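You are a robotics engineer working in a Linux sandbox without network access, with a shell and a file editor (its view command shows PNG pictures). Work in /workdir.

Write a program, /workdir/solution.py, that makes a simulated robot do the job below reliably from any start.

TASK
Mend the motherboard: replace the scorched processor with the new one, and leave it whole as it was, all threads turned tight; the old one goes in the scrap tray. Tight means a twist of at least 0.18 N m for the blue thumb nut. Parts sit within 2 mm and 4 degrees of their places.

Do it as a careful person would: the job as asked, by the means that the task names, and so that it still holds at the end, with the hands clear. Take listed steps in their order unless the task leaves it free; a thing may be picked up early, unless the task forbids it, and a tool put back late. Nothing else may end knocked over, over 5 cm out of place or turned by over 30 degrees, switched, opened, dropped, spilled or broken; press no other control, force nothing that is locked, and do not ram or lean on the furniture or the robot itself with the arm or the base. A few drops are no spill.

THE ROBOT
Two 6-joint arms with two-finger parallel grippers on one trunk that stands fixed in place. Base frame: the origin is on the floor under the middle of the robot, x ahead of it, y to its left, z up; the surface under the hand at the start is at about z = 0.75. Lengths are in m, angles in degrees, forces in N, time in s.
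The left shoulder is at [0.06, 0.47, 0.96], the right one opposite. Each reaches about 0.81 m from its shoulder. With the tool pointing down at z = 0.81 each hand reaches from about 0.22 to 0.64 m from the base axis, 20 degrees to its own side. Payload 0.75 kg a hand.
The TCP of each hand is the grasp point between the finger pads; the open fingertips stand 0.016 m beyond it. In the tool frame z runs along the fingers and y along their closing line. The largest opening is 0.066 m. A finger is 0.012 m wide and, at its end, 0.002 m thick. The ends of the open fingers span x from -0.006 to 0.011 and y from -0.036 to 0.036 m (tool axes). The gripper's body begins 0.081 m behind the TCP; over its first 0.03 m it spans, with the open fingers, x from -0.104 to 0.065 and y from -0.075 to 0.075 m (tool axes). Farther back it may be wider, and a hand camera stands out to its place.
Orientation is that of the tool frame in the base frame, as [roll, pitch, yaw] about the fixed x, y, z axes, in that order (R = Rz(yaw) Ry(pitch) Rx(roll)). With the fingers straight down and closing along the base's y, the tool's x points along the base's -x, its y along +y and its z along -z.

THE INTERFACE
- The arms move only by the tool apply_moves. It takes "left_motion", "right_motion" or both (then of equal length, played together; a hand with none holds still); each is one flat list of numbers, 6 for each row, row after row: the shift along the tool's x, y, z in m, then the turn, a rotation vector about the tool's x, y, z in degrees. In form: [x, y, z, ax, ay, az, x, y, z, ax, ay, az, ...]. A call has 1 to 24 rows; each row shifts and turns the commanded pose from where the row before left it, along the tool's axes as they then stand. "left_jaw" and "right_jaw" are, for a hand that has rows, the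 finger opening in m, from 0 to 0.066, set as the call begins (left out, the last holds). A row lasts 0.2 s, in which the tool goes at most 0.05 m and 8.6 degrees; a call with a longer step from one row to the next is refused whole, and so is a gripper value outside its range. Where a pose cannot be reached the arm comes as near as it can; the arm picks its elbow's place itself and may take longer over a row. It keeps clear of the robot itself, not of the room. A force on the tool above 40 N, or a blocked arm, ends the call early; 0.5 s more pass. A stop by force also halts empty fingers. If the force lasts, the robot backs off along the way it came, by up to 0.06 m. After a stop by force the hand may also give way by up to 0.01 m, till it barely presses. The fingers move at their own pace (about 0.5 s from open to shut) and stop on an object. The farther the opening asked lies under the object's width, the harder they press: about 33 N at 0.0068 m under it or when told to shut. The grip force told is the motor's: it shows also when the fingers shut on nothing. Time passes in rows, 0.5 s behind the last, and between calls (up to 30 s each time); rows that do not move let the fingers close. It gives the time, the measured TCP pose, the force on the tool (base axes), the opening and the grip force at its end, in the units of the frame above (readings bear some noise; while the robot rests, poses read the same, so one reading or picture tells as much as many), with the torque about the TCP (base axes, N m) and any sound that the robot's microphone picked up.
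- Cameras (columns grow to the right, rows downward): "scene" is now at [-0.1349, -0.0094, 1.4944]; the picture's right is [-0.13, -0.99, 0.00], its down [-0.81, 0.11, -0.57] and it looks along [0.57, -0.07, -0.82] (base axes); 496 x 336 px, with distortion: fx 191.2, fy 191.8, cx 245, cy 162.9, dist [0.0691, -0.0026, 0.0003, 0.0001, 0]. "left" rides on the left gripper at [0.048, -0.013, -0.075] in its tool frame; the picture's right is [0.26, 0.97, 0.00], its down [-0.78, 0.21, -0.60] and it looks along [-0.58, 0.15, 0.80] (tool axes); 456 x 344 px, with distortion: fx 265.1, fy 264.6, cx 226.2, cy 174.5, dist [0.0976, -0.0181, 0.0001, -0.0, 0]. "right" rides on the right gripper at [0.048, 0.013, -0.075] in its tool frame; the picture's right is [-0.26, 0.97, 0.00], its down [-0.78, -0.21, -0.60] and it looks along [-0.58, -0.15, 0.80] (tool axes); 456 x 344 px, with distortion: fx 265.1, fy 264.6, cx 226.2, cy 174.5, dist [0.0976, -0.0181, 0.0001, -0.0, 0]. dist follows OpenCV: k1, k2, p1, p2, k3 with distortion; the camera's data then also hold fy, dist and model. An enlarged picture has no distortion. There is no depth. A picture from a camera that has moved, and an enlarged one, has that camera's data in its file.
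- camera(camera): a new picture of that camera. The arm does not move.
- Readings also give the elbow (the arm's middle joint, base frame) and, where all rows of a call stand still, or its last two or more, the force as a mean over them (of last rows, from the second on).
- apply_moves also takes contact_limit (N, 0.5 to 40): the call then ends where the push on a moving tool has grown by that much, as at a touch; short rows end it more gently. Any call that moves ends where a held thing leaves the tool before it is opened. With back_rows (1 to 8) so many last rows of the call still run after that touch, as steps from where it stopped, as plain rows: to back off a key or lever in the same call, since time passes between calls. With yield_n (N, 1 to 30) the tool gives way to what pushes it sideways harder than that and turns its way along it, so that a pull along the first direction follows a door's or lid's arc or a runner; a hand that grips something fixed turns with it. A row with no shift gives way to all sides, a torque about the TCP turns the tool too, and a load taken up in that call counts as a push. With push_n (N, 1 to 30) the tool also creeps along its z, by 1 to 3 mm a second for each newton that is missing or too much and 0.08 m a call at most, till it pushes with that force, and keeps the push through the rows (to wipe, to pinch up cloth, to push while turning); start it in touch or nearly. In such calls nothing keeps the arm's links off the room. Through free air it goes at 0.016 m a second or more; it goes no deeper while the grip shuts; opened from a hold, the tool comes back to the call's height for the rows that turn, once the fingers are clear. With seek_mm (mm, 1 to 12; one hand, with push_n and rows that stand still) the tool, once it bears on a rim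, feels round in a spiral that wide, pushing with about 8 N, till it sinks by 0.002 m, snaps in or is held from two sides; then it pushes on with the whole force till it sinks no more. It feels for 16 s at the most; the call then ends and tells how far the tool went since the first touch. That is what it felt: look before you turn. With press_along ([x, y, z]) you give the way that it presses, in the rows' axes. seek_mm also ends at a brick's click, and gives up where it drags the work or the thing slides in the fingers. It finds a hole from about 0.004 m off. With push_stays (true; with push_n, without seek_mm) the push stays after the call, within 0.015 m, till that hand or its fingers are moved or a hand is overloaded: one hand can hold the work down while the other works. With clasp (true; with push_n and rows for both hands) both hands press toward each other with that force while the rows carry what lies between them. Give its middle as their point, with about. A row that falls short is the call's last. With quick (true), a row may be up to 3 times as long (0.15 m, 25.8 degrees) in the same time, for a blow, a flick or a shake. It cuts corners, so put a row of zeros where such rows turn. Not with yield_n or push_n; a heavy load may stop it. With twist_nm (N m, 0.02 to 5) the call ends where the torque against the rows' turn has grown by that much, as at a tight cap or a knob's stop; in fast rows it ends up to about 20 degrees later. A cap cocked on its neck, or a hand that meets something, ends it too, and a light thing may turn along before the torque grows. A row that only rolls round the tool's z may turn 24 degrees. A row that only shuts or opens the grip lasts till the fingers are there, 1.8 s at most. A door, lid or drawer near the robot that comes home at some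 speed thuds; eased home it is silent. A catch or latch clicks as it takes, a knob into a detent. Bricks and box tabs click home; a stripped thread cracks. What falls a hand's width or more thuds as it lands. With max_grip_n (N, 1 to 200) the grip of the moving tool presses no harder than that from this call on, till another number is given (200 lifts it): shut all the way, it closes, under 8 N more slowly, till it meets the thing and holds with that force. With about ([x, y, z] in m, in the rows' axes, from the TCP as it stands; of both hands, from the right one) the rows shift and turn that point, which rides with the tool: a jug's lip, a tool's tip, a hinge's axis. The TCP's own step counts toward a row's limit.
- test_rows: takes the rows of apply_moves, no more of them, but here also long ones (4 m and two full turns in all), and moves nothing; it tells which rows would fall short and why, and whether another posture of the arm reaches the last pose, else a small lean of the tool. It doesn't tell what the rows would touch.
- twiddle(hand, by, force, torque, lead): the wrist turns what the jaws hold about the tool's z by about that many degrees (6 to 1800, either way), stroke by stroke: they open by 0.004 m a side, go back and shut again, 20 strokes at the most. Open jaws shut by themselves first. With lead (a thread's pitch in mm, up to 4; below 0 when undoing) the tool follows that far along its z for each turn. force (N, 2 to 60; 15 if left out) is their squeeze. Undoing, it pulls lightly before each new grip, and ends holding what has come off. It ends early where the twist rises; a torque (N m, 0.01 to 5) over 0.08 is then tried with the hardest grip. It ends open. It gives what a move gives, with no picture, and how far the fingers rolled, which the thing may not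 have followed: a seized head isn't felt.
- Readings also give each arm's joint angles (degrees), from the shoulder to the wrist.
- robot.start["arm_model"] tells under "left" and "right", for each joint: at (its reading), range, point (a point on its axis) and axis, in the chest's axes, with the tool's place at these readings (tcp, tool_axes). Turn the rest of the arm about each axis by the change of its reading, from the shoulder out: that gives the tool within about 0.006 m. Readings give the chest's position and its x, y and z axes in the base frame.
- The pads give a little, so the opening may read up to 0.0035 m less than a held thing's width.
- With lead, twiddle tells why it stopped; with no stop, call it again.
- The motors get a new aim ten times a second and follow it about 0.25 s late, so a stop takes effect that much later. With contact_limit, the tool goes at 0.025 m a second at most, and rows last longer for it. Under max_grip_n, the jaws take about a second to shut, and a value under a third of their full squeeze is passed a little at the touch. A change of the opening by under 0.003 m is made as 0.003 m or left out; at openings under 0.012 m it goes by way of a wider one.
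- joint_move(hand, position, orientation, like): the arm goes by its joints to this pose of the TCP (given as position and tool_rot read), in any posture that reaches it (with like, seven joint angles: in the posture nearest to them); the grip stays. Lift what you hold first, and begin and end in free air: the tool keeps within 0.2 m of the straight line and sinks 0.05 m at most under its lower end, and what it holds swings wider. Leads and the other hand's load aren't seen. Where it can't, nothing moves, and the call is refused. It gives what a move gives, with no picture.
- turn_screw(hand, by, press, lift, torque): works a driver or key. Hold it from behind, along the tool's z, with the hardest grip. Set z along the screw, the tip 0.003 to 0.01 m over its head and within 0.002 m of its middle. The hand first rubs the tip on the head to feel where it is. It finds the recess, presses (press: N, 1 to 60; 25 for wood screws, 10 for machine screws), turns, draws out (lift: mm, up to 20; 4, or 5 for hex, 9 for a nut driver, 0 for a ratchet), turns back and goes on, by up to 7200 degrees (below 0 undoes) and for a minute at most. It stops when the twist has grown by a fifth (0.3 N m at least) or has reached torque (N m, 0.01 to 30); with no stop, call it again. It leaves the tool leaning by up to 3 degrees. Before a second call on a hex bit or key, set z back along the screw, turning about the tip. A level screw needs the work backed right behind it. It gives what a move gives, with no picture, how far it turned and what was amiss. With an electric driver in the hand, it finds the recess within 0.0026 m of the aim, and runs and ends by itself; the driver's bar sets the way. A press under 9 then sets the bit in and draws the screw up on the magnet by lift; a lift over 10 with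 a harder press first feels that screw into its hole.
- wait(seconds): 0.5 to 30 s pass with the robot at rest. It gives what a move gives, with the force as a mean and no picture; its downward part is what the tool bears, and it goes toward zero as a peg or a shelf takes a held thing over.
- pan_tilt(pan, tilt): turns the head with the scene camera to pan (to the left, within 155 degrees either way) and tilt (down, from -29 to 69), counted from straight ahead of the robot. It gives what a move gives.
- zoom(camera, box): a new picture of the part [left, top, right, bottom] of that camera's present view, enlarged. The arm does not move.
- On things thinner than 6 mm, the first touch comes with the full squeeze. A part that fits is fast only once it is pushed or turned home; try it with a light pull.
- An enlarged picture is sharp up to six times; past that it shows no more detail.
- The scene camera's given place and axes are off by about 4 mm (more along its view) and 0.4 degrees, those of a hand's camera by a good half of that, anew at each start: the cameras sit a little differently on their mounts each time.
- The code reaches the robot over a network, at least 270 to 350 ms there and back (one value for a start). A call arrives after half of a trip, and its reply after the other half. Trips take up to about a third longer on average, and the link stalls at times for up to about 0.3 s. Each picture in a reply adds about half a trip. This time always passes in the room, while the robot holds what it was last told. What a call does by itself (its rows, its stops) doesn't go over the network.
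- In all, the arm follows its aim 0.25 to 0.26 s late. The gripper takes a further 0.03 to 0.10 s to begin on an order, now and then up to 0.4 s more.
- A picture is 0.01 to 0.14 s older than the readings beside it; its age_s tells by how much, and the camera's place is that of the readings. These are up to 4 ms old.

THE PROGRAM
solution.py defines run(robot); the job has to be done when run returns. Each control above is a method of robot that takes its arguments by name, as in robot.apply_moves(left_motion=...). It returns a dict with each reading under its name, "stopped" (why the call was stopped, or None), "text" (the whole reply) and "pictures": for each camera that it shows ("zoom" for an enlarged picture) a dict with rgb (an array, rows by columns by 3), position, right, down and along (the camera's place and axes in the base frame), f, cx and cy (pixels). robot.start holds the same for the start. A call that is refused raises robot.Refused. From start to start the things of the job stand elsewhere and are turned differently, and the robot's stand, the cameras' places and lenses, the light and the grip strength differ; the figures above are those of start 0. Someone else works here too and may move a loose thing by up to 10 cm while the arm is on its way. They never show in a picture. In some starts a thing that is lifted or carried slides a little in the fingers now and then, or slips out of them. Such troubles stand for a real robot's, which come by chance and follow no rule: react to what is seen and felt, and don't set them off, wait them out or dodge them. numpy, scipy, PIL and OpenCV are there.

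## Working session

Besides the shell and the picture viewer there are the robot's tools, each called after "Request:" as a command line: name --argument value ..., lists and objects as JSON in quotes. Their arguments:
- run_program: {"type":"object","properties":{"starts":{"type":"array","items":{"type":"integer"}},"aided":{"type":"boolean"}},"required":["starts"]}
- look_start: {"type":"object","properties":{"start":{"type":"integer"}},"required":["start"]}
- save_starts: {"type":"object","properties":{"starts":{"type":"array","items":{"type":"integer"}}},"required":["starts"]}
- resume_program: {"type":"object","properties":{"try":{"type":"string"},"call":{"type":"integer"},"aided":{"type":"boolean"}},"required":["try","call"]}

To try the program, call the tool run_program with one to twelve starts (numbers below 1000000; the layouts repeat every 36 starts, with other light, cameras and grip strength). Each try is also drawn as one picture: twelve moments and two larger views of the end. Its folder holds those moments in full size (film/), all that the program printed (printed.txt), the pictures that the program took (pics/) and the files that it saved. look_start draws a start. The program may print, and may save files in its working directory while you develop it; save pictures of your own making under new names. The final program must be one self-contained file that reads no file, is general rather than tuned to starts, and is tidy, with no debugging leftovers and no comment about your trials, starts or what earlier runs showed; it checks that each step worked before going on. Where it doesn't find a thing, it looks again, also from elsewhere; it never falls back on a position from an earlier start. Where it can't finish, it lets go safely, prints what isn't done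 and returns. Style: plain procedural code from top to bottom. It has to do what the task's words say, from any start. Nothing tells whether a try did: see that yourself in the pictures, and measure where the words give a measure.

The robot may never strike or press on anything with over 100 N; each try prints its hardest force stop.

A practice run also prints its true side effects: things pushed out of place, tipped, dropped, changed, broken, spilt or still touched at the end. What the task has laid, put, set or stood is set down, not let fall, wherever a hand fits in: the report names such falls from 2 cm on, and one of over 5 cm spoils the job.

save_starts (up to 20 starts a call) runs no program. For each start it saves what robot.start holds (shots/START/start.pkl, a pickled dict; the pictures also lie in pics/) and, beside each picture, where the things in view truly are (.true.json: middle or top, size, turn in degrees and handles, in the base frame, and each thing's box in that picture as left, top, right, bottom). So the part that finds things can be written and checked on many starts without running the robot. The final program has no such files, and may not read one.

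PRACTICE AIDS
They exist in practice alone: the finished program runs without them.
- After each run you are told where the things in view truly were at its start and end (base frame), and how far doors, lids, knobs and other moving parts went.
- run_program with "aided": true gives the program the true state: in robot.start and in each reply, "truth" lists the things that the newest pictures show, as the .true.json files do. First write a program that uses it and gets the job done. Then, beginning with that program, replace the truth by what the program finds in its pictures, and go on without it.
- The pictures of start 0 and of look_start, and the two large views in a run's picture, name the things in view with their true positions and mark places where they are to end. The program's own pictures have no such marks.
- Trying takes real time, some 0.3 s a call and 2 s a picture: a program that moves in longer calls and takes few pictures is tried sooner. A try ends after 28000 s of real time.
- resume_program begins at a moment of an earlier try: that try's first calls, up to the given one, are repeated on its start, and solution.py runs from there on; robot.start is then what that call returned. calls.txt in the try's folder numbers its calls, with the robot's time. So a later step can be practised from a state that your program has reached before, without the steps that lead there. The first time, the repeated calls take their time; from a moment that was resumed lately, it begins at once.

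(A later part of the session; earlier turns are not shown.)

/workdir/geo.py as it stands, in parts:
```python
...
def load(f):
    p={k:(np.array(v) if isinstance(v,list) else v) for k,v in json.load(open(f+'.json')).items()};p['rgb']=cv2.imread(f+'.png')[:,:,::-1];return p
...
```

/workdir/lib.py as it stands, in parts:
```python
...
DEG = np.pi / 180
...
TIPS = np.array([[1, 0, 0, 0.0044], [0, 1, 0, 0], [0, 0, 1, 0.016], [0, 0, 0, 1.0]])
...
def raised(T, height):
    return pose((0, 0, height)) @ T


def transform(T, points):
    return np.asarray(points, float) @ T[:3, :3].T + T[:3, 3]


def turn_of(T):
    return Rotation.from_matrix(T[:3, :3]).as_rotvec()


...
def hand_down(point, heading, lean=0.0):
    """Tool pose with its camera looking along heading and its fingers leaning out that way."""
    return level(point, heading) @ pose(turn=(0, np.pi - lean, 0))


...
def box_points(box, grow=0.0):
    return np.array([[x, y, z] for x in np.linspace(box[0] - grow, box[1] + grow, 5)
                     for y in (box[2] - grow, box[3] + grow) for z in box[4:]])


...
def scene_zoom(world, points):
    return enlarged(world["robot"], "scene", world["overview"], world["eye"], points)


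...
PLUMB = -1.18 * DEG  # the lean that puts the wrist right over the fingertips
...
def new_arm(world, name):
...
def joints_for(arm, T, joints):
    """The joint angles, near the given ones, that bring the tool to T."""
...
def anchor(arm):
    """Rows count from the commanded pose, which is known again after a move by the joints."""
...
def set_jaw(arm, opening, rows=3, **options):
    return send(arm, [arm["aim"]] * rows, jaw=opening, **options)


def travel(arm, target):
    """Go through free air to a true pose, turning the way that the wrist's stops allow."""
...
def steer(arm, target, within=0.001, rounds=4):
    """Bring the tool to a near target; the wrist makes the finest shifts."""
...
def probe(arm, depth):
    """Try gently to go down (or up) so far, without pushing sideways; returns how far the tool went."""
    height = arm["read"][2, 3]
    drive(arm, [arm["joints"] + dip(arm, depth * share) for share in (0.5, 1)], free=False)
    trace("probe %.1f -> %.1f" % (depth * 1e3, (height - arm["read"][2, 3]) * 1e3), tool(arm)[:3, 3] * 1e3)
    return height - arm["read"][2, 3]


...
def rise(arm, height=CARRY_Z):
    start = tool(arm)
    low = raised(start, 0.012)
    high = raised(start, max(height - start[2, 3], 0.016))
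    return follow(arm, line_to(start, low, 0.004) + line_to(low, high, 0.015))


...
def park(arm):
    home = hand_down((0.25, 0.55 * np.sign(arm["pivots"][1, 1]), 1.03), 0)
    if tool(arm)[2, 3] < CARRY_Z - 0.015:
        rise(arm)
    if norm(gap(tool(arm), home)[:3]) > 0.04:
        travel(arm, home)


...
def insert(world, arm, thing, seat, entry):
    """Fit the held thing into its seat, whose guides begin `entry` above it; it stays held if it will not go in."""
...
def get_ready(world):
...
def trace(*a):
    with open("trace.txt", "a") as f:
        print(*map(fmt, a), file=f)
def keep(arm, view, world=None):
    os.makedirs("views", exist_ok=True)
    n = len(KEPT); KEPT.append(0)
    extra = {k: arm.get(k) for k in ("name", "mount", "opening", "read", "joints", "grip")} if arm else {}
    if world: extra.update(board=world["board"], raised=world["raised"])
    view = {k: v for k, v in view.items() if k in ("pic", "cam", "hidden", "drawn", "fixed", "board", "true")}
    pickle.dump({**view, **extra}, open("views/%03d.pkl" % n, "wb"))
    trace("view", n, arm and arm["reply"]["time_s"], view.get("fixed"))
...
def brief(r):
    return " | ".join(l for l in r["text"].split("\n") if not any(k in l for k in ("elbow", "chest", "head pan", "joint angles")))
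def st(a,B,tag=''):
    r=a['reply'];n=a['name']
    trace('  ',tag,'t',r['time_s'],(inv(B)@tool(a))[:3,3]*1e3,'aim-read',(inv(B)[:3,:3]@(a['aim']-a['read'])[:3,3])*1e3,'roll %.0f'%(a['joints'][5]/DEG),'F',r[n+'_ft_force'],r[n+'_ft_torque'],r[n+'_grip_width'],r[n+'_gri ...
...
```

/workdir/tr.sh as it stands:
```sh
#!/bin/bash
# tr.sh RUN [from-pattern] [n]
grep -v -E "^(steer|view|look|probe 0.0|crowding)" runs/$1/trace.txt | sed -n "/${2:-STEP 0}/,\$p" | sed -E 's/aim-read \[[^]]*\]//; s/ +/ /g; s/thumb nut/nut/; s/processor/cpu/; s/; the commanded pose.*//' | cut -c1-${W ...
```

```bash
cd /workdir && ./tr.sh 029_start1 "STEP 4" 40; ./tr.sh 029_start21 "UNSCREW left [12][0-9]" 40
```

```text
STEP 4 fit the new cpu 593
see new cpu 0.7902 <481.5 144.2 761.1 yaw 68.8 tilt 27.1> board <-227.6 89.2 761.1 yaw 147.8 tilt 27.1> hand [-15.49 -1.83 91.18]
BRING new cpu 261 9.608 1.059 False
PICK new cpu left 3 19
see new cpu 1 <481.2 144.0 761.5 yaw 68.7 tilt 25.3> board <-227.4 88.9 761.5 yaw 147.8 tilt 25.3> hand [ 8.81 -0.77 28.28]
see new cpu 0.8462 <481.2 143.8 761.8 yaw 68.8 tilt 24.9> board <-227.2 88.9 761.8 yaw 147.8 tilt 24.9> hand [ 6.33 -0.57 17.46]
probe 5.0 -> 2.5 [481.87 144.26 763.55]
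probe 2.5 -> 0.4 [481.55 144.79 763.15]
see new cpu 0.8601 <481.1 144.4 761.8 yaw 68.8 tilt 24.6> board <-227.8 88.9 761.8 yaw 147.8 tilt 24.6> hand [ 0.1 -0.38 1.42]
 shut t 621.6 [-227.44 89.7 762.94] roll 10 F [5.6, -4.2, -0.3] [-0.07, -0.35, 0.02] 0.0439 33 
see new cpu 0.6356 <482.5 144.5 837.9 yaw 68.3 tilt 24.6> board <-227.7 90.3 837.9 yaw 147.4 tilt 24.6> hand [0.27 0.17 0.91]
spot 16.56 <284.0 36.0 750.0 yaw 30.0 tilt 0.0>
SET DOWN new cpu <284.0 36.0 750.0 yaw 30.0 tilt 0.0>
see new cpu 0.8051 <282.1 36.6 769.4 yaw 29.9 tilt 0.8> board <-159.8 -127.0 769.4 yaw 108.9 tilt 0.8> hand [0.38 0.19 0.96]
probe 5.0 -> 5.4 [283.55 38.62 754.75]
probe 5.0 -> 3.0 [283.74 40.05 751.74]
probe 5.0 -> 0.1 [283.94 40.09 751.64]
see new cpu 0.822 <284.0 40.3 750.6 yaw 29.7 tilt 1.5> board <-163.1 -124.4 750.6 yaw 108.7 tilt 1.5> hand [0.41 0.19 0.91]
see new cpu 0.994 <283.8 40.4 751.3 yaw 29.6 tilt 1.4> board <-163.3 -124.5 751.3 yaw 108.7 tilt 1.4> hand [-17.27 -3.35 101.71]
BRING new cpu 2.237 0.3184 1.06 True
PICK new cpu right 0 -1.18
see new cpu 1 <285.9 38.5 750.2 yaw 29.7 tilt 0.7> board <-161.1 -122.9 750.2 yaw 108.7 tilt 0.7> hand [ 0.81 -3.18 27.47]
see new cpu 1 <286.0 38.8 749.6 yaw 29.7 tilt 0.7> board <-161.3 -122.7 749.6 yaw 108.7 tilt 0.7> hand [ 2.93 -2.53 18.63]
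probe 8.2 -> 3.1 [289.02 45.08 752.73]
probe 5.1 -> -5.2 [290.62 49.25 757.92]
see new cpu 1 <286.1 38.6 749.8 yaw 29.8 tilt 0.5> board <-161.1 -122.6 749.8 yaw 108.8 tilt 0.5> hand [ 8.93 -7.16 8.38]
see new cpu 0.994 <283.9 40.3 751.1 yaw 29.6 tilt 1.5> board <-163.2 -124.5 751.1 yaw 108.6 tilt 1.5> hand [-13.87 -3.55 100.77]
BRING new cpu 62.24 0.3464 1.059 False
PICK new cpu left 3 -1.18
see new cpu 1 <284.4 40.0 751.1 yaw 29.7 tilt 1.0> board <-162.7 -124.1 751.1 yaw 108.7 tilt 1.0> hand [-0.79 0.57 30.02]
see new cpu 1 <284.3 40.1 749.6 yaw 29.5 tilt 0.9> board <-162.9 -124.2 749.6 yaw 108.6 tilt 0.9> hand [-0.81 -1.39 16.72]
probe 5.2 -> 2.5 [284.24 40.15 750.45]
probe 2.8 -> 0.0 [284.27 40.27 750.45]
see new cpu 1 <284.6 40.1 750.0 yaw 29.4 tilt 0.8> board <-162.8 -123.9 750.0 yaw 108.4 tilt 0.8> hand [-0.28 0.18 0.44]
 shut t 739.9 [-163.12 -124.17 750.45] roll 1 F [-0.1, -0.4, -0.4] [-0.26, -0.13, 0.04] 0.0439 32.8 
see new cpu 0.9339 <284.4 40.5 839.7 yaw 29.4 tilt 0.9> board <-163.2 -124.0 839.7 yaw 108.4 tilt 0.9> hand [-0.34 0.17 0.49]
spot 2.93 <268.0 -40.0 750.0 yaw 15.0 tilt 0.0>
SET DOWN new cpu <268.0 -40.0 750.0 yaw 15.0 tilt 0.0>
see new cpu 0.9917 <267.9 -39.2 770.9 yaw 15.3 tilt 0.5> board <-88.1 -155.3 770.9 yaw 94.3 tilt 0.5> hand [-0.44 0.18 0.61]
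probe 5.0 -> 6.1 [266.83 -34.87 753.02]
UNSCREW left 10 80 0.5925
 shut t 74 [-66.66 -0.45 788.52] roll -89 F [11.6, -7.7, 1.0] [0.08, 0.13, -0.04] 0.0243 32.3 
 turns 0.44 t 79.7 [-67.48 -2.08 786.87] roll 82 F [-16.1, 14.5, 0.4] [-0.13, -0.22, -0.09] 0.0243 32.5 
 shut t 90.4 [-65.79 0.38 795.48] roll -89 F [16.3, -9.9, 2.0] [0.2, 0.28, -0.09] 0.0246 33.6 
 turns 0.89 t 96 [-68.2 -1.09 793.4 ] roll 82 F [1.3, 0.1, -3.1] [0.0, -0.25, -0.08] 0.0246 32.5 
 shut t 110 [-66.07 0.35 793.48] roll -88 F [-8.3, 4.5, 0.0] [-0.16, -0.47, 0.09] 0.0248 33 
 turns 1.33 t 115.6 [-68.4 -1.09 791.82] roll 83 F [-12.2, 12.3, -3.5] [-0.04, -0.28, -0.06] 0.0248 33 
 shut t 127.9 [-65.6 0.16 795.45] roll -89 F [3.3, -3.2, 0.5] [0.02, 0.45, -0.03] 0.0243 32.6 
 turns 1.77 t 133.6 [-67.8 -1.38 793.48] roll 82 F [2.6, -1.0, 0.2] [-0.01, 0.07, -0.05] 0.0243 32.9 
 shut t 147.4 [-66. 0.3 796.5] roll -88 F [-4.6, 2.9, -1.1] [-0.31, -0.22, 0.08] 0.0246 32.6 
 turns 2.22 t 153 [-67.95 -1.32 795.06] roll 82 F [-20.6, 18.0, 0.1] [-0.19, -0.3, -0.08] 0.0246 33.3 
 shut t 163.5 [-65.15 0.04 795.91] roll -89 F [1.5, -1.1, -0.3] [0.01, 0.13, -0.02] 0.0248 33.4 
 turns 2.66 t 169.1 [-68.42 -1.26 793.74] roll 82 F [-6.9, 6.1, -0.2] [-0.12, -0.38, -0.05] 0.0248 32.5 
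 shut t 181.1 [-66.08 0.51 795.48] roll -89 F [19.7, -12.0, 2.3] [0.27, 0.41, -0.08] 0.0243 32.8 
 turns 3.11 t 186.8 [-67.63 -1.52 794.01] roll 82 F [-9.7, 8.3, 0.3] [-0.16, -0.49, -0.08] 0.0243 33.1 
 shut t 197.4 [-65.06 0.48 794.71] roll -89 F [6.1, -2.8, -0.2] [0.06, 0.27, -0.02] 0.0246 33.1 
 turns 3.55 t 203 [-69.02 -0.76 793.04] roll 82 F [-14.9, 14.7, -3.0] [-0.07, -0.3, -0.03] 0.0246 33.2 
 shut t 215.2 [-65.12 0.58 795.67] roll -89 F [6.8, -4.4, 0.4] [0.11, 0.41, -0.1] 0.0248 33.4 
 turns 3.99 t 220.8 [-68.87 -0.72 793.98] roll 83 F [5.7, -3.6, 0.8] [0.16, -0.07, -0.05] 0.0248 33.3 
 shut t 232.9 [-66.4 0.08 794.66] roll -88 F [-6.0, 3.8, -0.6] [-0.29, -0.12, 0.06] 0.0243 33.2 
 turns 4.44 t 238.8 [-67.39 -1.64 793.3 ] roll 82 F [1.1, 1.0, -0.2] [0.46, 0.18, -0.03] 0.0243 33 
 shut t 252.5 [-65.41 0.06 790.93] roll -88 F [13.4, -9.1, 0.8] [0.31, 0.26, -0.06] 0.0246 32.7 
 turns 4.88 t 258.1 [-68.24 -0.72 789.17] roll 83 F [0.2, 1.0, 0.9] [0.29, 0.08, 0.0] 0.0246 33 
probe -7.0 -> -0.1 [536.97 120.72 789.28]
 shut t 273.9 [-66.6 -0.22 796.78] roll -89 F [-8.7, 6.1, 0.1] [-0.21, -0.2, 0.07] 0.0248 33 
 turns 5.32 t 279.6 [-67.84 -1.92 794.91] roll 82 F [-9.8, 8.8, 0.6] [0.02, 0.0, -0.03] 0.0248 32.8 
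probe -7.0 -> -0.1 [535.83 120.9 795.01]
 shut t 295.5 [-65.16 0.09 801.94] roll -87 F [2.8, -1.2, 1.2] [0.08, -0.14, 0.02] 0.0243 32.8 
 turns 5.77 t 301.1 [-68.74 -1.14 799.97] roll 83 F [-8.8, 7.4, -3.7] [-0.08, -0.25, -0.07] 0.0243 33.3 
probe -7.0 -> -0.2 [536.79 121.38 800.18]
 shut t 316.9 [-66.23 0.24 795.41] roll -88 F [7.4, -4.8, -0.4] [0.14, 0.37, -0.06] 0.0246 32.8 
 turns 6.21 t 322.5 [-66.36 -2.15 795.04] roll 83 F [-9.6, 8.7, -2.0] [-0.25, -0.16, -0.05] 0.0243 33.2 
probe -7.0 -> -6.3 [534.82 116.22 801.35]
see first nut 0.9839 <533.6 116.0 835.9 yaw 42.9 tilt 2.2> board <-62.5 -1.9 835.9 yaw 158.5 tilt 2.2> hand [-0. 0.17 3.48]
spot 3.43 <392.0 184.0 750.0 yaw -45.0 tilt 0.0>
SET DOWN first nut <392.0 184.0 750.0 yaw -45.0 tilt 0.0>
see first nut 0.9355 <391.2 186.0 772.1 yaw -46.0 tilt 0.6> board <-64.0 -160.5 772.1 yaw 69.6 tilt 0.6> hand [-0.22 0.2 3.69]
probe 5.0 -> 4.3 [388.55 185.22 759.48]
probe 5.0 -> 3.7 [386.22 186.27 755.82]
probe 5.0 -> 1.6 [385.22 187.03 754.24]
```

```bash
cd /workdir && sed -n '/PICK new processor right 0/,/BRING/p' runs/029_start1/trace.txt | head -24 | cut -c1-150; grep -E "^(PICK|SET DOWN|BRING)" runs/029_start1/trace.txt | tail -22 | cut -c1-100 | tr '\n' ';'
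```

```text
PICK new processor right 0 -1.18
steer [-3.1 -2.4 2.5|0.3 -0.1 0.7] [ 1.79  4.15 -2.74] 679
steer [-1.8 -1.7 2.4|0.1 -0.2 0.4] [ 0.9   2.91 -1.46] 680.6
view 79 680.6 None
see new processor 1 <285.9 38.5 750.2 yaw 29.7 tilt 0.7> board <-161.1 -122.9 750.2 yaw 108.7 tilt 0.7> hand [ 0.81 -3.18 27.47]
steer [-2.8 -4.7 -5.0|-0.5 0.2 0.5] [ 0.57  3.61 -1.74] 683
steer [-1.7 -3.9 -1.2|-0.6 0.1 0.3] [-0.05  3.74 -0.83] 684.6
view 80 684.6 False
view 81 684.6 None
see new processor 1 <286.0 38.8 749.6 yaw 29.7 tilt 0.7> board <-161.3 -122.7 749.6 yaw 108.7 tilt 0.7> hand [ 2.93 -2.53 18.63]
steer [-2.4 -4.2 -3.4|-0.7 0.1 0.4] [ 0.39  3.5  -1.28] 688.5
steer [-1.7 -4.2 -3.4|-0.6 0.1 0.3] [-0.24  3.18 -0.73] 690.2
steer [-1.5 -4.0 -4.3|-0.4 0.2 0.1] [-0.32  2.67  0.02] 692.1
steer [-2.5 -3.1 -1.9|-0.5 0.2 0.3] [ 1.03  3.05 -1.14] 693.7
steer [-1.6 -3.6 -3.2|-0.5 0.2 0.2] [-0.02  2.69 -0.44] 695.4
probe 8.2 -> 3.1 [289.02  45.08 752.73]
probe 5.1 -> -5.2 [290.62  49.25 757.92]
view 82 699 None
see new processor 1 <286.1 38.6 749.8 yaw 29.8 tilt 0.5> board <-161.1 -122.6 749.8 yaw 108.8 tilt 0.5> hand [ 8.93 -7.16  8.38]
view 83 None None
view 84 None None
look 738 [0.2 0.2 -0.3|-0.1 -0.0 0.0]
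view 85 714.9 True
view 86 714.9 True
PICK new processor left 3 19;SET DOWN new processor <284.0 36.0 750.0 yaw 30.0 tilt 0.0>;BRING new processor 2.237 0.3184 1.06 True;PICK new processor right 0 -1.18;BRING new processor 62.24 0.3464 1.059 False;PICK new processor left 3 -1.18;SET DOWN new processor <268.0 -40.0 750.0 yaw 15.0 tilt 0.0>;BRING new processor 2.51 0.4695 1.059 True;PICK new processor right 2 -1.18;BRING new processor 62.56 0.4592 1.059 False;PICK new processor left 3 -1.18;SET DOWN new processor <284.0 44.0 750.0 yaw 30.0 tilt 0.0>;BRING new processor 2.237 0.3544 1.06 True;PICK new processor right 0 -1.18;BRING new processor 62.24 0.3785 1.059 False;PICK new processor left 3 -1.18;SET DOWN new processor <268.0 -40.0 750.0 yaw 15.0 tilt 0.0>;BRING new processor 2.458 0.4708 1.06 True;PICK new processor right 2 -1.18;BRING new processor 62.45 0.4366 1.059 False;PICK new processor left 3 -1.18;SET DOWN new processor <284.0 40.0 750.0 yaw 30.0 tilt 0.0>;
```

View /workdir/runs/029_start1/film.png

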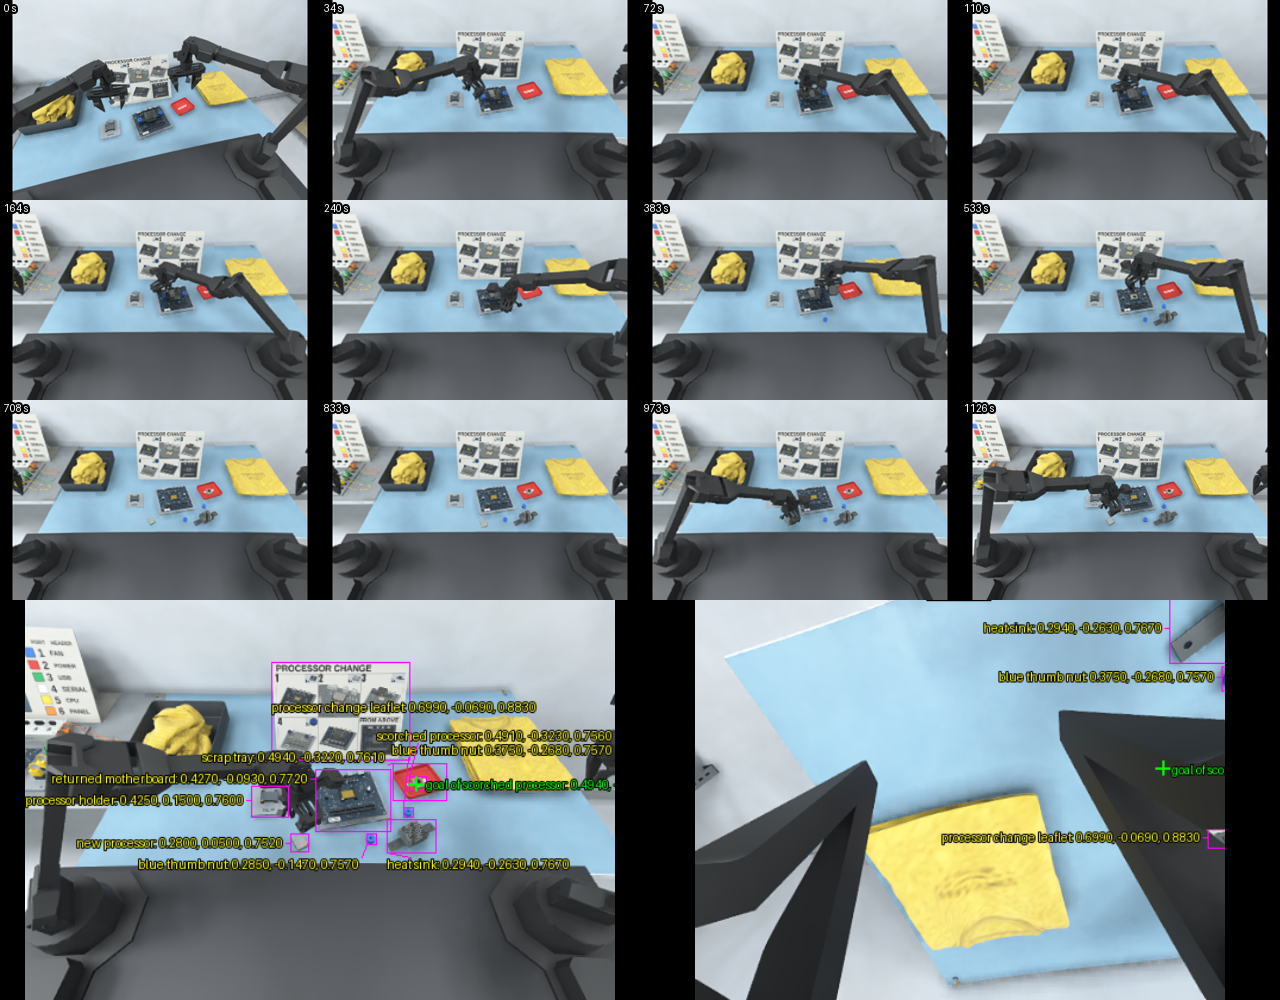

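```bash
cd /workdir && cat > solution.py <<'E'
import sys;sys.path.insert(0,'/workdir')
from lib import *
def test(arm,T):
    rows=[];last=arm["aim"]
    for U in (raised(T,0.1),raised(T,0.03),raised(T,0.015),T):
        step = TIPS @ inv(last) @ U @ inv(TIPS); last=U
        rows += [*step[:3, 3], *turn_of(step) / DEG]
    return arm["robot"].test_rows(**{arm["name"]+"_motion":[float(x) for x in rows]})
def run(robot):
    world = dict(robot=robot); world["arms"] = [new_arm(world, n) for n in ("left", "right")]
    L,R=world["arms"]
    park(L); park(R)
    for arm,y,hs in ((R,0.04,range(-60,210,30)),):
      for h in hs:
        travel(arm,hand_down((0.3,y,0.92),h*DEG))
        for x in (0.22,0.24,0.26,0.28,0.30):
            r=test(arm,hand_down((x,y,0.75),h*DEG))
            trace(h,x,{k:v for k,v in r.items() if k not in("pictures",)})
E
```

```text
(no output)
```

Request:
run_program --starts '[1]' --aided true

```text
start 1: the program ran to its end; ended at 51 s after 59 calls; force stops 0; side effects: none; picture: runs/030_start1/film.png
truly, at the start (base frame, m): returned motherboard middle [0.428, -0.093, 0.772], turned -79.0 degrees; new processor middle [0.479, 0.147, 0.762], turned 70.0 degrees; heat sink middle [0.433, -0.092, 0.797], turned -79.0 degrees; blue thumb nut middle [0.42, -0.027, 0.794], turned -79.0 degrees; blue thumb nut middle [0.445, -0.157, 0.794], turned -79.0 degrees; scrap tray top [0.494, -0.322, 0.754], turned -71.0 degrees; processor holder middle [0.425, 0.15, 0.76], turned -87.0 degrees; scrap tray middle [0.494, -0.322, 0.761], turned -71.0 degrees; processor change leaflet middle [0.699, -0.069, 0.883], turned -91.0 degrees
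truly, at the end (base frame, m): returned motherboard middle [0.428, -0.093, 0.772], turned -79.0 degrees; new processor middle [0.479, 0.147, 0.762], turned 70.0 degrees; heat sink middle [0.433, -0.092, 0.797], turned -79.0 degrees; blue thumb nut middle [0.42, -0.027, 0.794], turned -79.0 degrees; blue thumb nut middle [0.445, -0.157, 0.794], turned -79.0 degrees; processor holder middle [0.425, 0.15, 0.76], turned -87.0 degrees; processor change leaflet middle [0.699, -0.069, 0.883], turned -91.0 degrees; scrap tray middle [0.494, -0.322, 0.761], turned -71.0 degrees
```

```bash
cd /workdir && head -3 runs/030_start1/trace.txt | cut -c1-900; cut -c1-170 runs/030_start1/trace.txt | sed -n '4,50p'
```

```text
-60 0.22 {'stopped': None, 'text': "right hand would fall short: row 2, 3, 4 (row 2: the arm would meet the robot's body; short by 0.032 m and 0.0 degrees; no clear posture reaches the last pose from here; it does with the tool turned by [8.0, 29.0, 0.0] degrees about the base axes)", 'right hand would fall short': "row 2, 3, 4 (row 2: the arm would meet the robot's body; short by 0.032 m and 0.0 degrees; no clear posture reaches the last pose from here; it does with the tool turned by [8.0, 29.0, 0.0] degrees about the base axes)", 'truth': [{'name': 'returned motherboard', 'centre': [0.428, -0.093, 0.772], 'size': [0.21, 0.19, 0.044], 'yaw': -79.0, 'tilt': 0, 'foot_top_z': [0.75, 0.794]}, {'name': 'new processor', 'centre': [0.479, 0.147, 0.762], 'size': [0.045, 0.038, 0.005], 'yaw': 70.0, 'tilt': 25, 'foot_top_z': [0.75, 0.775]}, {'name': 'heat sink', 'centre': [0.433, -0.092, 0.797],
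-60 0.24 {'stopped': None, 'text': "right hand would fall short: row 3, 4 (row 3: the arm would meet the robot's body; short by 0.007 m and 0.0 degrees; no clear posture reaches the last pose from here; it does with the tool turned by [4.0, 14.0, 0.0] degrees about the base axes)", 'right hand would fall short': "row 3, 4 (row 3: the arm would meet the robot's body; short by 0.007 m and 0.0 degrees; no clear posture reaches the last pose from here; it does with the tool turned by [4.0, 14.0, 0.0] degrees about the base axes)", 'truth': [{'name': 'returned motherboard', 'centre': [0.428, -0.093, 0.772], 'size': [0.21, 0.19, 0.044], 'yaw': -79.0, 'tilt': 0, 'foot_top_z': [0.75, 0.794]}, {'name': 'new processor', 'centre': [0.479, 0.147, 0.762], 'size': [0.045, 0.038, 0.005], 'yaw': 70.0, 'tilt': 25, 'foot_top_z': [0.75, 0.775]}, {'name': 'heat sink', 'centre': [0.433, -0.092, 0.797], 'size
-60 0.26 {'stopped': None, 'text': 'every row is in reach', 'every row is in reach': '', 'truth': [{'name': 'returned motherboard', 'centre': [0.428, -0.093, 0.772], 'size': [0.21, 0.19, 0.044], 'yaw': -79.0, 'tilt': 0, 'foot_top_z': [0.75, 0.794]}, {'name': 'new processor', 'centre': [0.479, 0.147, 0.762], 'size': [0.045, 0.038, 0.005], 'yaw': 70.0, 'tilt': 25, 'foot_top_z': [0.75, 0.775]}, {'name': 'heat sink', 'centre': [0.433, -0.092, 0.797], 'size': [0.154, 0.054, 0.035], 'yaw': -79.0, 'tilt': 0, 'foot_top_z': [0.779, 0.814]}, {'name': 'blue thumb nut', 'centre': [0.42, -0.027, 0.794], 'size': [0.025, 0.025, 0.015], 'yaw': -79.0, 'tilt': 0, 'foot_top_z': [0.786, 0.801]}, {'name': 'blue thumb nut', 'centre': [0.445, -0.157, 0.794], 'size': [0.025, 0.025, 0.015], 'yaw': -79.0, 'tilt': 0, 'foot_top_z': [0.786, 0.801]}, {'name': 'scrap tray', 'top': [0.494, -0.322, 0.754], 'size': [0.12
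-60 0.28 {'stopped': None, 'text': 'every row is in reach', 'every row is in reach': '', 'truth': [{'name': 'returned motherboard', 'centre': [0.428, -0.093, 0.772], 'siz
-60 0.3 {'stopped': None, 'text': 'every row is in reach', 'every row is in reach': '', 'truth': [{'name': 'returned motherboard', 'centre': [0.428, -0.093, 0.772], 'size
-30 0.22 {'stopped': None, 'text': "right hand would fall short: row 3, 4 (row 3: the arm would meet the robot's body; short by 0.016 m and 0.0 degrees; no clear posture 
-30 0.24 {'stopped': None, 'text': 'every row is in reach', 'every row is in reach': '', 'truth': [{'name': 'returned motherboard', 'centre': [0.428, -0.093, 0.772], 'siz
-30 0.26 {'stopped': None, 'text': 'every row is in reach', 'every row is in reach': '', 'truth': [{'name': 'returned motherboard', 'centre': [0.428, -0.093, 0.772], 'siz
-30 0.28 {'stopped': None, 'text': 'every row is in reach', 'every row is in reach': '', 'truth': [{'name': 'returned motherboard', 'centre': [0.428, -0.093, 0.772], 'siz
-30 0.3 {'stopped': None, 'text': 'every row is in reach', 'every row is in reach': '', 'truth': [{'name': 'returned motherboard', 'centre': [0.428, -0.093, 0.772], 'size
0 0.22 {'stopped': None, 'text': 'every row is in reach', 'every row is in reach': '', 'truth': [{'name': 'returned motherboard', 'centre': [0.428, -0.093, 0.772], 'size'
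0 0.24 {'stopped': None, 'text': 'every row is in reach', 'every row is in reach': '', 'truth': [{'name': 'returned motherboard', 'centre': [0.428, -0.093, 0.772], 'size'
0 0.26 {'stopped': None, 'text': 'every row is in reach', 'every row is in reach': '', 'truth': [{'name': 'returned motherboard', 'centre': [0.428, -0.093, 0.772], 'size'
0 0.28 {'stopped': None, 'text': 'every row is in reach', 'every row is in reach': '', 'truth': [{'name': 'returned motherboard', 'centre': [0.428, -0.093, 0.772], 'size'
0 0.3 {'stopped': None, 'text': 'every row is in reach', 'every row is in reach': '', 'truth': [{'name': 'returned motherboard', 'centre': [0.428, -0.093, 0.772], 'size':
30 0.22 {'stopped': None, 'text': "right hand would fall short: row 3, 4 (row 3: the arm would meet the robot's body; short by 0.016 m and 0.0 degrees; no clear posture r
30 0.24 {'stopped': None, 'text': 'every row is in reach', 'every row is in reach': '', 'truth': [{'name': 'returned motherboard', 'centre': [0.428, -0.093, 0.772], 'size
30 0.26 {'stopped': None, 'text': 'every row is in reach', 'every row is in reach': '', 'truth': [{'name': 'returned motherboard', 'centre': [0.428, -0.093, 0.772], 'size
30 0.28 {'stopped': None, 'text': 'every row is in reach', 'every row is in reach': '', 'truth': [{'name': 'returned motherboard', 'centre': [0.428, -0.093, 0.772], 'size
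30 0.3 {'stopped': None, 'text': 'every row is in reach', 'every row is in reach': '', 'truth': [{'name': 'returned motherboard', 'centre': [0.428, -0.093, 0.772], 'size'
60 0.22 {'stopped': None, 'text': "right hand would fall short: row 2, 3, 4 (row 2: the arm would meet the robot's body; short by 0.032 m and 0.0 degrees; no clear postur
60 0.24 {'stopped': None, 'text': "right hand would fall short: row 3, 4 (row 3: the arm would meet the robot's body; short by 0.007 m and 0.0 degrees; no clear posture r
60 0.26 {'stopped': None, 'text': 'every row is in reach', 'every row is in reach': '', 'truth': [{'name': 'returned motherboard', 'centre': [0.428, -0.093, 0.772], 'size
60 0.28 {'stopped': None, 'text': 'every row is in reach', 'every row is in reach': '', 'truth': [{'name': 'returned motherboard', 'centre': [0.428, -0.093, 0.772], 'size
60 0.3 {'stopped': None, 'text': 'every row is in reach', 'every row is in reach': '', 'truth': [{'name': 'returned motherboard', 'centre': [0.428, -0.093, 0.772], 'size'
90 0.22 {'stopped': None, 'text': "right hand would fall short: row 2, 3, 4 (row 2: the arm would meet the robot's body; short by 0.037 m and 0.0 degrees; no clear postur
90 0.24 {'stopped': None, 'text': 'every row is in reach', 'every row is in reach': '', 'truth': [{'name': 'returned motherboard', 'centre': [0.428, -0.093, 0.772], 'size
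90 0.26 {'stopped': None, 'text': 'every row is in reach', 'every row is in reach': '', 'truth': [{'name': 'returned motherboard', 'centre': [0.428, -0.093, 0.772], 'size
90 0.28 {'stopped': None, 'text': 'every row is in reach', 'every row is in reach': '', 'truth': [{'name': 'returned motherboard', 'centre': [0.428, -0.093, 0.772], 'size
90 0.3 {'stopped': None, 'text': 'every row is in reach', 'every row is in reach': '', 'truth': [{'name': 'returned motherboard', 'centre': [0.428, -0.093, 0.772], 'size'
120 0.22 {'stopped': None, 'text': "right hand would fall short: row 2, 3, 4 (row 2: the arm would meet the robot's body; short by 0.037 m and 0.0 degrees; no clear postu
120 0.24 {'stopped': None, 'text': "right hand would fall short: row 3, 4 (row 3: the arm would meet the robot's body; short by 0.018 m and 0.0 degrees; no clear posture 
120 0.26 {'stopped': None, 'text': 'every row is in reach', 'every row is in reach': '', 'truth': [{'name': 'returned motherboard', 'centre': [0.428, -0.093, 0.772], 'siz
120 0.28 {'stopped': None, 'text': 'every row is in reach', 'every row is in reach': '', 'truth': [{'name': 'returned motherboard', 'centre': [0.428, -0.093, 0.772], 'siz
120 0.3 {'stopped': None, 'text': 'every row is in reach', 'every row is in reach': '', 'truth': [{'name': 'returned motherboard', 'centre': [0.428, -0.093, 0.772], 'size
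150 0.22 {'stopped': None, 'text': "right hand would fall short: row 2, 3, 4 (row 2: the arm would meet the robot's body; short by 0.019 m and 0.0 degrees; no clear postu
150 0.24 {'stopped': None, 'text': 'every row is in reach', 'every row is in reach': '', 'truth': [{'name': 'returned motherboard', 'centre': [0.428, -0.093, 0.772], 'siz
150 0.26 {'stopped': None, 'text': 'every row is in reach', 'every row is in reach': '', 'truth': [{'name': 'returned motherboard', 'centre': [0.428, -0.093, 0.772], 'siz
150 0.28 {'stopped': None, 'text': 'every row is in reach', 'every row is in reach': '', 'truth': [{'name': 'returned motherboard', 'centre': [0.428, -0.093, 0.772], 'siz
150 0.3 {'stopped': None, 'text': 'every row is in reach', 'every row is in reach': '', 'truth': [{'name': 'returned motherboard', 'centre': [0.428, -0.093, 0.772], 'size
180 0.22 {'stopped': None, 'text': 'every row is in reach', 'every row is in reach': '', 'truth': [{'name': 'returned motherboard', 'centre': [0.428, -0.093, 0.772], 'siz
180 0.24 {'stopped': None, 'text': 'every row is in reach', 'every row is in reach': '', 'truth': [{'name': 'returned motherboard', 'centre': [0.428, -0.093, 0.772], 'siz
180 0.26 {'stopped': None, 'text': 'every row is in reach', 'every row is in reach': '', 'truth': [{'name': 'returned motherboard', 'centre': [0.428, -0.093, 0.772], 'siz
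180 0.28 {'stopped': None, 'text': 'every row is in reach', 'every row is in reach': '', 'truth': [{'name': 'returned motherboard', 'centre': [0.428, -0.093, 0.772], 'siz
180 0.3 {'stopped': None, 'text': 'every row is in reach', 'every row is in reach': '', 'truth': [{'name': 'returned motherboard', 'centre': [0.428, -0.093, 0.772], 'size
```

```bash
cd /workdir && cat > solution.py <<'E'
import sys;sys.path.insert(0,'/workdir')
from lib import *
def run(robot):
    world = dict(robot=robot); world["arms"] = [new_arm(world, n) for n in ("left", "right")]
    L,R=world["arms"]
    get_ready(world)
    trace("err",R["error"][0],L["error"][0], R["limits"].ravel()/DEG)
    for x,y,h in ((0.286,0.04,30),(0.286,0.04,90),(0.268,-0.04,195)):
        travel(R,hand_down((x,y,0.84),h*DEG)); set_jaw(R,0.047)
        for z in (0.8,0.78,0.766,0.755):
            steer(R,hand_down((x,y,z),h*DEG,PLUMB),0.001,2)
            st(R,np.eye(4),"h%d"%h); trace("   lag",(R["joints"]-joints_for(R,R["aim"],R["joints"]))/DEG, R["joints"]/DEG)
        probe(R,0.008); st(R,np.eye(4)); trace(brief(R["reply"])[:600])
        keep(None,dict(pic=scene_zoom(world,box_points((0.1,0.4,y-0.15,y+0.15,0.75,0.9))),cam=world["eye"]))
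        rise(R); anchor(R)
E
```

```text
(no output)
```

Request:
run_program --starts '[1]' --aided true

```text
start 1: the program ran to its end; ended at 126 s after 65 calls; force stops 0; side effects: none; picture: runs/031_start1/film.png
truly, at the start (base frame, m): returned motherboard middle [0.428, -0.093, 0.772], turned -79.0 degrees; new processor middle [0.479, 0.147, 0.762], turned 70.0 degrees; heat sink middle [0.433, -0.092, 0.797], turned -79.0 degrees; blue thumb nut middle [0.42, -0.027, 0.794], turned -79.0 degrees; blue thumb nut middle [0.445, -0.157, 0.794], turned -79.0 degrees; scrap tray top [0.494, -0.322, 0.754], turned -71.0 degrees; processor holder middle [0.425, 0.15, 0.76], turned -87.0 degrees; scrap tray middle [0.494, -0.322, 0.761], turned -71.0 degrees; processor change leaflet middle [0.699, -0.069, 0.883], turned -91.0 degrees
truly, at the end (base frame, m): returned motherboard middle [0.428, -0.093, 0.772], turned -79.0 degrees; new processor middle [0.479, 0.147, 0.762], turned 70.0 degrees; heat sink middle [0.433, -0.092, 0.797], turned -79.0 degrees; blue thumb nut middle [0.42, -0.027, 0.794], turned -79.0 degrees; blue thumb nut middle [0.445, -0.157, 0.794], turned -79.0 degrees; scrap tray top [0.494, -0.322, 0.754], turned -71.0 degrees; processor holder middle [0.425, 0.15, 0.76], turned -87.0 degrees; scrap tray middle [0.494, -0.322, 0.761], turned -71.0 degrees; processor change leaflet middle [0.699, -0.069, 0.883], turned -91.0 degrees
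```

```bash
cd /workdir && grep -v -E "^(view|look|steer)" runs/031_start1/trace.txt | sed -E 's/ +/ /g' | cut -c1-220 | grep -v time_s | head -40
```

```text
err [6.2 -5.3 0.9|-1.6 -0.9 1.7] [4.2 -2.8 0.9|0.7 -0.4 0.1] [-175. 175. -104. 70. 2. 178. -175. 175. -105. 126. -175. 175.]
 h30 t 63.5 [285.93 40.42 799.96] aim-read [ 2.27 4.87 15.31] roll 37 F [3.6, 9.3, -2.4] [0.18, -0.2, -0.01] 0.047 0.1 
 lag [-9.4 1248.6 611.8|2.5 -16.7 4.0] [65610.1 52885.3 52418.3|160.4 4293.5 2101.9]
 h30 t 67.2 [285.28 38.77 779.46] aim-read [ 2.99 6.34 13.63] roll 37 F [-2.4, -7.2, -0.9] [0.08, 0.08, -0.03] 0.047 0.1 
 lag [11.0 1217.7 353.2|-0.6 19.8 -1.7] [65717.4 54557.0 53218.6|143.6 4178.5 2092.1]
 h30 t 69 [285.87 39.18 765.86] aim-read [ 2.73 6.66 14.27] roll 36 F [-2.0, -5.9, -0.7] [0.34, -0.07, 0.0] 0.047 0.1 
 lag [-11.5 1174.4 547.6|-1.7 5.2 -7.5] [65664.9 55827.7 53417.5|148.2 4090.6 2079.8]
 h30 t 72.5 [285.68 38.83 752.95] aim-read [ 2.96 7.22 14.95] roll 36 F [6.0, 13.8, -2.2] [-0.25, 0.18, -0.01] 0.047 0.1 
 lag [-8.9 1186.7 688.8|-2.2 -4.7 -3.0] [65650.8 56848.3 54019.5|152.8 3989.8 2079.6]
probe 8.0 -> 0.8 [285.46 38.39 752.16]
 t 74.4 [285.46 38.39 752.16] aim-read [1.8 4.26 6.57] roll 36 F [-5.4, -11.0, 3.4] [0.32, -0.07, -0.02] 0.0468 0.2 
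 h90 t 87.9 [286.54 40.06 800.51] aim-read [ 1.42 5.36 13.77] roll -22 F [1.5, 2.0, -0.7] [-0.05, 0.01, 0.04] 0.047 0.1 
 lag [-31.1 1295.5 212.8|-7.9 13.3 -3.5] [66458.5 53472.2 51104.3|85.9 4360.8 -1282.7]
 h90 t 89.9 [286.17 40.1 779.82] aim-read [ 2. 5.91 14.65] roll -22 F [-3.5, -9.2, -1.5] [0.26, -0.22, 0.02] 0.047 0.1 
 lag [-61.6 1518.4 -49.4|0.9 28.1 -8.2] [66534.2 55201.3 51809.5|79.8 4228.7 -1277.9]
 h90 t 91.7 [286. 39.88 767. ] aim-read [ 2.39 6.75 14.08] roll -22 F [-1.1, -4.0, -2.1] [0.25, -0.2, 0.03] 0.047 0 
 lag [-44.1 1065.5 728.0|0.1 -3.4 -7.8] [66559.0 55898.3 52992.1|79.2 4101.9 -1278.4]
 h90 t 95.2 [285.66 39.73 755.41] aim-read [ 2.65 6.81 13.48] roll -22 F [-3.9, -10.4, -1.0] [0.26, -0.17, 0.01] 0.047 0 
 lag [-14.2 1200.5 346.5|-2.2 17.5 -2.9] [66573.0 57206.8 52727.8|80.6 4057.3 -1276.7]
probe 8.0 -> 3.4 [285.62 39.42 752.05]
 t 97 [285.62 39.42 752.05] aim-read [1.31 4.39 9.12] roll -22 F [3.8, 8.1, 2.3] [-0.29, 0.12, -0.07] 0.0468 0 
 h195 t 112.1 [267.71 -40.69 798.61] aim-read [ 2.62 6.14 12.42] roll -129 F [-1.8, -4.1, -3.8] [0.25, -0.2, 0.05] 0.047 0 
 lag [-23.8 1265.2 383.8|-0.1 9.6 -9.0] [65182.0 34470.8 87831.7|52.1 3249.6 -7378.9]
 h195 t 115.8 [268.26 -39.56 780.03] aim-read [ 2.32 5.53 10.92] roll -129 F [-1.2, -3.5, -1.0] [0.29, -0.08, -0.04] 0.047 0.1 
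 lag [-35.2 1104.5 367.4|2.0 0.5 -10.7] [65198.7 36361.6 88537.2|51.4 3072.3 -7375.4]
 h195 t 117.6 [267.41 -40.39 764.91] aim-read [ 3.28 6.54 12.09] roll -129 F [-2.0, -4.3, -2.7] [0.25, -0.23, 0.03] 0.047 0.1 
 lag [-9.2 1244.4 357.1|6.4 10.5 9.4] [65191.2 38094.1 88713.6|61.9 2985.2 -7362.8]
 h195 t 119.5 [267.51 -40.87 754.41] aim-read [ 3.42 7.39 11.92] roll -129 F [-2.5, -3.9, -0.9] [0.18, -0.16, 0.05] 0.047 0 
 lag [-12.7 1182.4 455.1|2.4 11.6 2.7] [65186.2 39269.0 88922.9|58.0 2905.9 -7373.9]
probe 8.0 -> 2.6 [267. -41.35 751.8 ]
 t 121.3 [267. -41.35 751.8 ] aim-read [2.14 4.19 5.91] roll -129 F [-3.6, -7.2, 2.1] [0.35, -0.02, -0.04] 0.047 0.2 
```

```bash
cd /workdir && grep -E "^(STEP|UNSCREW|PICK)|shut" runs/029_start1/trace.txt | sed -E 's/ +/ /g; s/F \[.*//' | cut -c1-100 | head -30; sed -n '/STEP 3/,/STEP 4/p' runs/029_start1/trace.txt | grep -E "^(steer|probe|PICK|SET)" | cut -c1-90
```

```text
STEP 0 find the board 1.2
STEP 1 undo the thumb nuts 54.1
UNSCREW right -1.18 150 0.5707
 shut t 73.6 [-66.17 0.01 793.57] aim-read [-3.67 4.47 15.46] roll 151 
 shut t 94.1 [-65.77 -0.02 794.15] aim-read [-3.83 4.55 14.04] roll 151 
 shut t 105.7 [-64.77 -0.55 794.91] aim-read [-4.74 5.18 14.56] roll 151 
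 shut t 117.1 [-64.5 -0.71 795.58] aim-read [-3.57 4.49 14.39] roll 151 
 shut t 131.9 [-66.71 0.2 795.67] aim-read [-3.02 4.4 14.29] roll 151 
 shut t 146.8 [-65.95 -0.24 794.86] aim-read [-3.63 4.87 16.42] roll 151 
 shut t 174.7 [-66.48 0.16 797.35] aim-read [-3.27 4.69 14.69] roll 151 
 shut t 199.5 [-66.32 -0.06 799.04] aim-read [-3.49 4.76 17.15] roll 151 
 shut t 224.1 [-66.67 -0.35 799.13] aim-read [-3.35 4.35 17.24] roll 151 
UNSCREW right -1.18 150 0.498
 shut t 283 [ 66.52 0.85 792.03] aim-read [-3.2 4.3 13.8] roll 151 
 shut t 296 [ 66.21 0.96 792.67] aim-read [-2.86 3.92 12.69] roll 151 
 shut t 314.9 [ 66.93 0.61 793.17] aim-read [-3.71 4.52 14.47] roll 151 
 shut t 333.5 [ 67.39 -0.18 794.15] aim-read [-4.03 5.48 14.29] roll 152 
 shut t 358 [ 67.31 0.55 796.7 ] aim-read [-4. 4.61 12.3 ] roll 152 
 shut t 376.7 [ 65.44 1.62 796.84] aim-read [-2.12 3.65 12.43] roll 152 
 shut t 391.4 [ 66.99 0.36 796.72] aim-read [-3.51 4.97 13.18] roll 151 
 shut t 417.7 [ 66.61 0.57 797.35] aim-read [-3.21 4.81 12.92] roll 151 
STEP 2 take the heat sink off 460.6
PICK heat sink right 1 -1.18
 shut t 494 [ 0.19 -0.28 792.7 ] aim-read [-4.14 5.13 14.83] roll 36 
STEP 3 put the scorched processor in the tray 527.6
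PICK scorched processor right 0 -1.18
 shut t 557.1 [ -1.03 0.16 774.26] aim-read [-3.01 5.8 13.88] roll 125 
STEP 4 fit the new processor 593
PICK new processor left 3 19
 shut t 621.6 [-227.44 89.7 762.94] aim-read [ 4.24 4.24 11.83] roll 10 
PICK scorched processor right 0 -1.18
steer [1.1 0.3 4.1|0.1 -0.0 0.6] [-0.61  0.14 -2.09] 544.3
steer [0.7 1.1 2.9|0.4 0.0 0.5] [ 0.31 -0.45 -2.14] 546
steer [-0.4 1.4 1.3|0.1 -0.1 0.6] [ 1.41 -0.27 -2.7 ] 548.4
steer [-0.5 -0.0 -0.5|-0.2 -0.6 0.5] [ 0.35  0.22 -2.11] 551.3
steer [-0.2 -0.0 1.1|-0.0 0.2 0.4] [ 0.07  0.5  -1.64] 553.1
probe 3.9 -> 2.8 [438.23 -95.   773.18]
SET DOWN scorched processor <500.2 -326.5 754.0 yaw 18.0 tilt 0.0>
steer [2.6 0.7 1.4|-0.1 -0.1 0.6] [-0.11 -2.06 -2.05] 569.6
steer [3.1 0.7 1.9|0.2 -0.2 0.6] [-0.35 -2.31 -1.95] 573.1
steer [2.8 0.5 1.5|0.1 -0.2 0.5] [-0.47 -2.14 -1.51] 574.7
steer [1.8 0.7 3.1|-0.0 0.4 0.4] [ 0.23 -0.54 -1.49] 576.4
probe 5.0 -> 5.5 [ 494.79 -328.61  753.51]
probe 5.0 -> 0.2 [ 494.88 -328.57  753.32]
probe 0.0 -> -0.2 [ 494.67 -328.55  753.52]
```

```bash
cd /workdir && sed -n '/shut t 296 /,/shut t 376.7/p' runs/029_start1/trace.txt | grep -v view | sed -E 's/ +/ /g; s/F \[.*//' | cut -c1-110; awk '$2>295 && $2<335' runs/029_start1/calls.txt | tr '\n' ';'; head -3 runs/029_start1/calls.txt
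```

```text
 shut t 296 [ 66.21 0.96 792.67] aim-read [-2.86 3.92 12.69] roll 151 
 turns 1.66 t 306.3 [ 67.69 1.41 792.88] aim-read [-3.67 3.99 12.88] roll -146 
look 117 [0.3 0.3 0.1|0.0 -0.0 -0.1]
steer [1.2 -0.0 1.5|0.1 -0.0 0.4] [-0.89 -0.43 -0.85] 313.5
 shut t 314.9 [ 66.93 0.61 793.17] aim-read [-3.71 4.52 14.47] roll 151 
 turns 2.49 t 325.1 [ 67.35 0.56 793.87] aim-read [-3.14 4.19 12.66] roll -146 
look 114 [-0.0 0.2 -0.1|0.0 0.1 0.0]
steer [-0.2 0.6 0.9|0.1 0.2 0.5] [ 0.62 0.09 -2. ] 332.1
 shut t 333.5 [ 67.39 -0.18 794.15] aim-read [-4.03 5.48 14.29] roll 152 
 turns 3.32 t 343.7 [ 67.07 -0.5 794.66] aim-read [-3.33 4.35 12.93] roll -146 
look 123 [0.1 -0.4 0.1|-0.2 -0.0 0.1]
steer [0.7 0.2 -1.1|0.2 -0.5 0.8] [-0.37 -1. -2.83] 356.4
 shut t 358 [ 67.31 0.55 796.7 ] aim-read [-4. 4.61 12.3 ] roll 152 
 turns 4.16 t 362.4 [ 67.62 0.42 797.91] aim-read [-3.07 4.04 11.98] roll -148 
look 124 [0.1 -0.1 -0.0|0.1 0.1 -0.1]
steer [-0.4 -1.3 -0.7|-0.1 0.1 0.6] [-1.04 0.85 -1.53] 375.3
 shut t 376.7 [ 65.44 1.62 796.84] aim-read [-2.12 3.65 12.43] roll 152 
123 296.0 s apply_moves;124 301.8 s apply_moves;125 306.3 s apply_moves;126 311.2 s apply_moves;127 311.5 s camera;128 313.5 s apply_moves;129 314.9 s apply_moves;130 320.7 s apply_moves;131 325.1 s apply_moves;132 329.7 s apply_moves;133 330.0 s camera;134 332.1 s apply_moves;135 333.5 s apply_moves;1 1.2 s wait
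2 2.2 s joint_move
3 5.6 s apply_moves
```

```bash
cd /workdir && python3 - <<'E'
from lib import *
for s in (1,33,6):
    w=pickle.load(open('runs/%s_start%d/s1.pkl'%('028' if s==33 else '029',s),'rb'))
    for a in w['arms']:
        print(transform(inv(a['home']),a['pivots'][3:]).round(4).tolist(), (a['axes'][3:]@a['home'][:3,:3]).round(3).tolist())
E
```

```text
[[0.0547, 0.0803, -0.2086], [-0.0045, -0.0, -0.2158], [-0.0043, -0.0, -0.111]] [[0.592, 0.803, 0.071], [-0.805, 0.593, 0.001], [-0.001, -0.0, -1.0]]
[[0.0731, -0.0627, -0.2108], [-0.0045, -0.0, -0.2157], [-0.0045, 0.0, -0.111]] [[-0.777, 0.628, -0.049], [0.629, 0.778, -0.0], [0.001, 0.0, 1.0]]
[[0.091, 0.0299, -0.2154], [-0.0045, 0.0, -0.2157], [-0.0044, -0.0001, -0.111]] [[0.954, 0.299, 0.004], [-0.299, 0.954, 0.0], [-0.001, 0.0, -1.0]]
[[0.0518, -0.0826, -0.217], [-0.0045, -0.0, -0.2157], [-0.0044, 0.0, -0.111]] [[-0.563, 0.826, 0.013], [0.826, 0.563, -0.001], [0.001, -0.0, 1.0]]
[[0.0577, 0.0783, -0.2143], [-0.0045, -0.0, -0.2157], [-0.0044, -0.0, -0.111]] [[0.622, 0.783, 0.014], [-0.783, 0.622, 0.001], [-0.001, -0.0, -1.0]]
[[0.0732, -0.0628, -0.2126], [-0.0045, 0.0001, -0.2157], [-0.0045, -0.0, -0.111]] [[-0.777, 0.629, -0.031], [0.629, 0.777, -0.0], [0.001, 0.0, 1.0]]
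```

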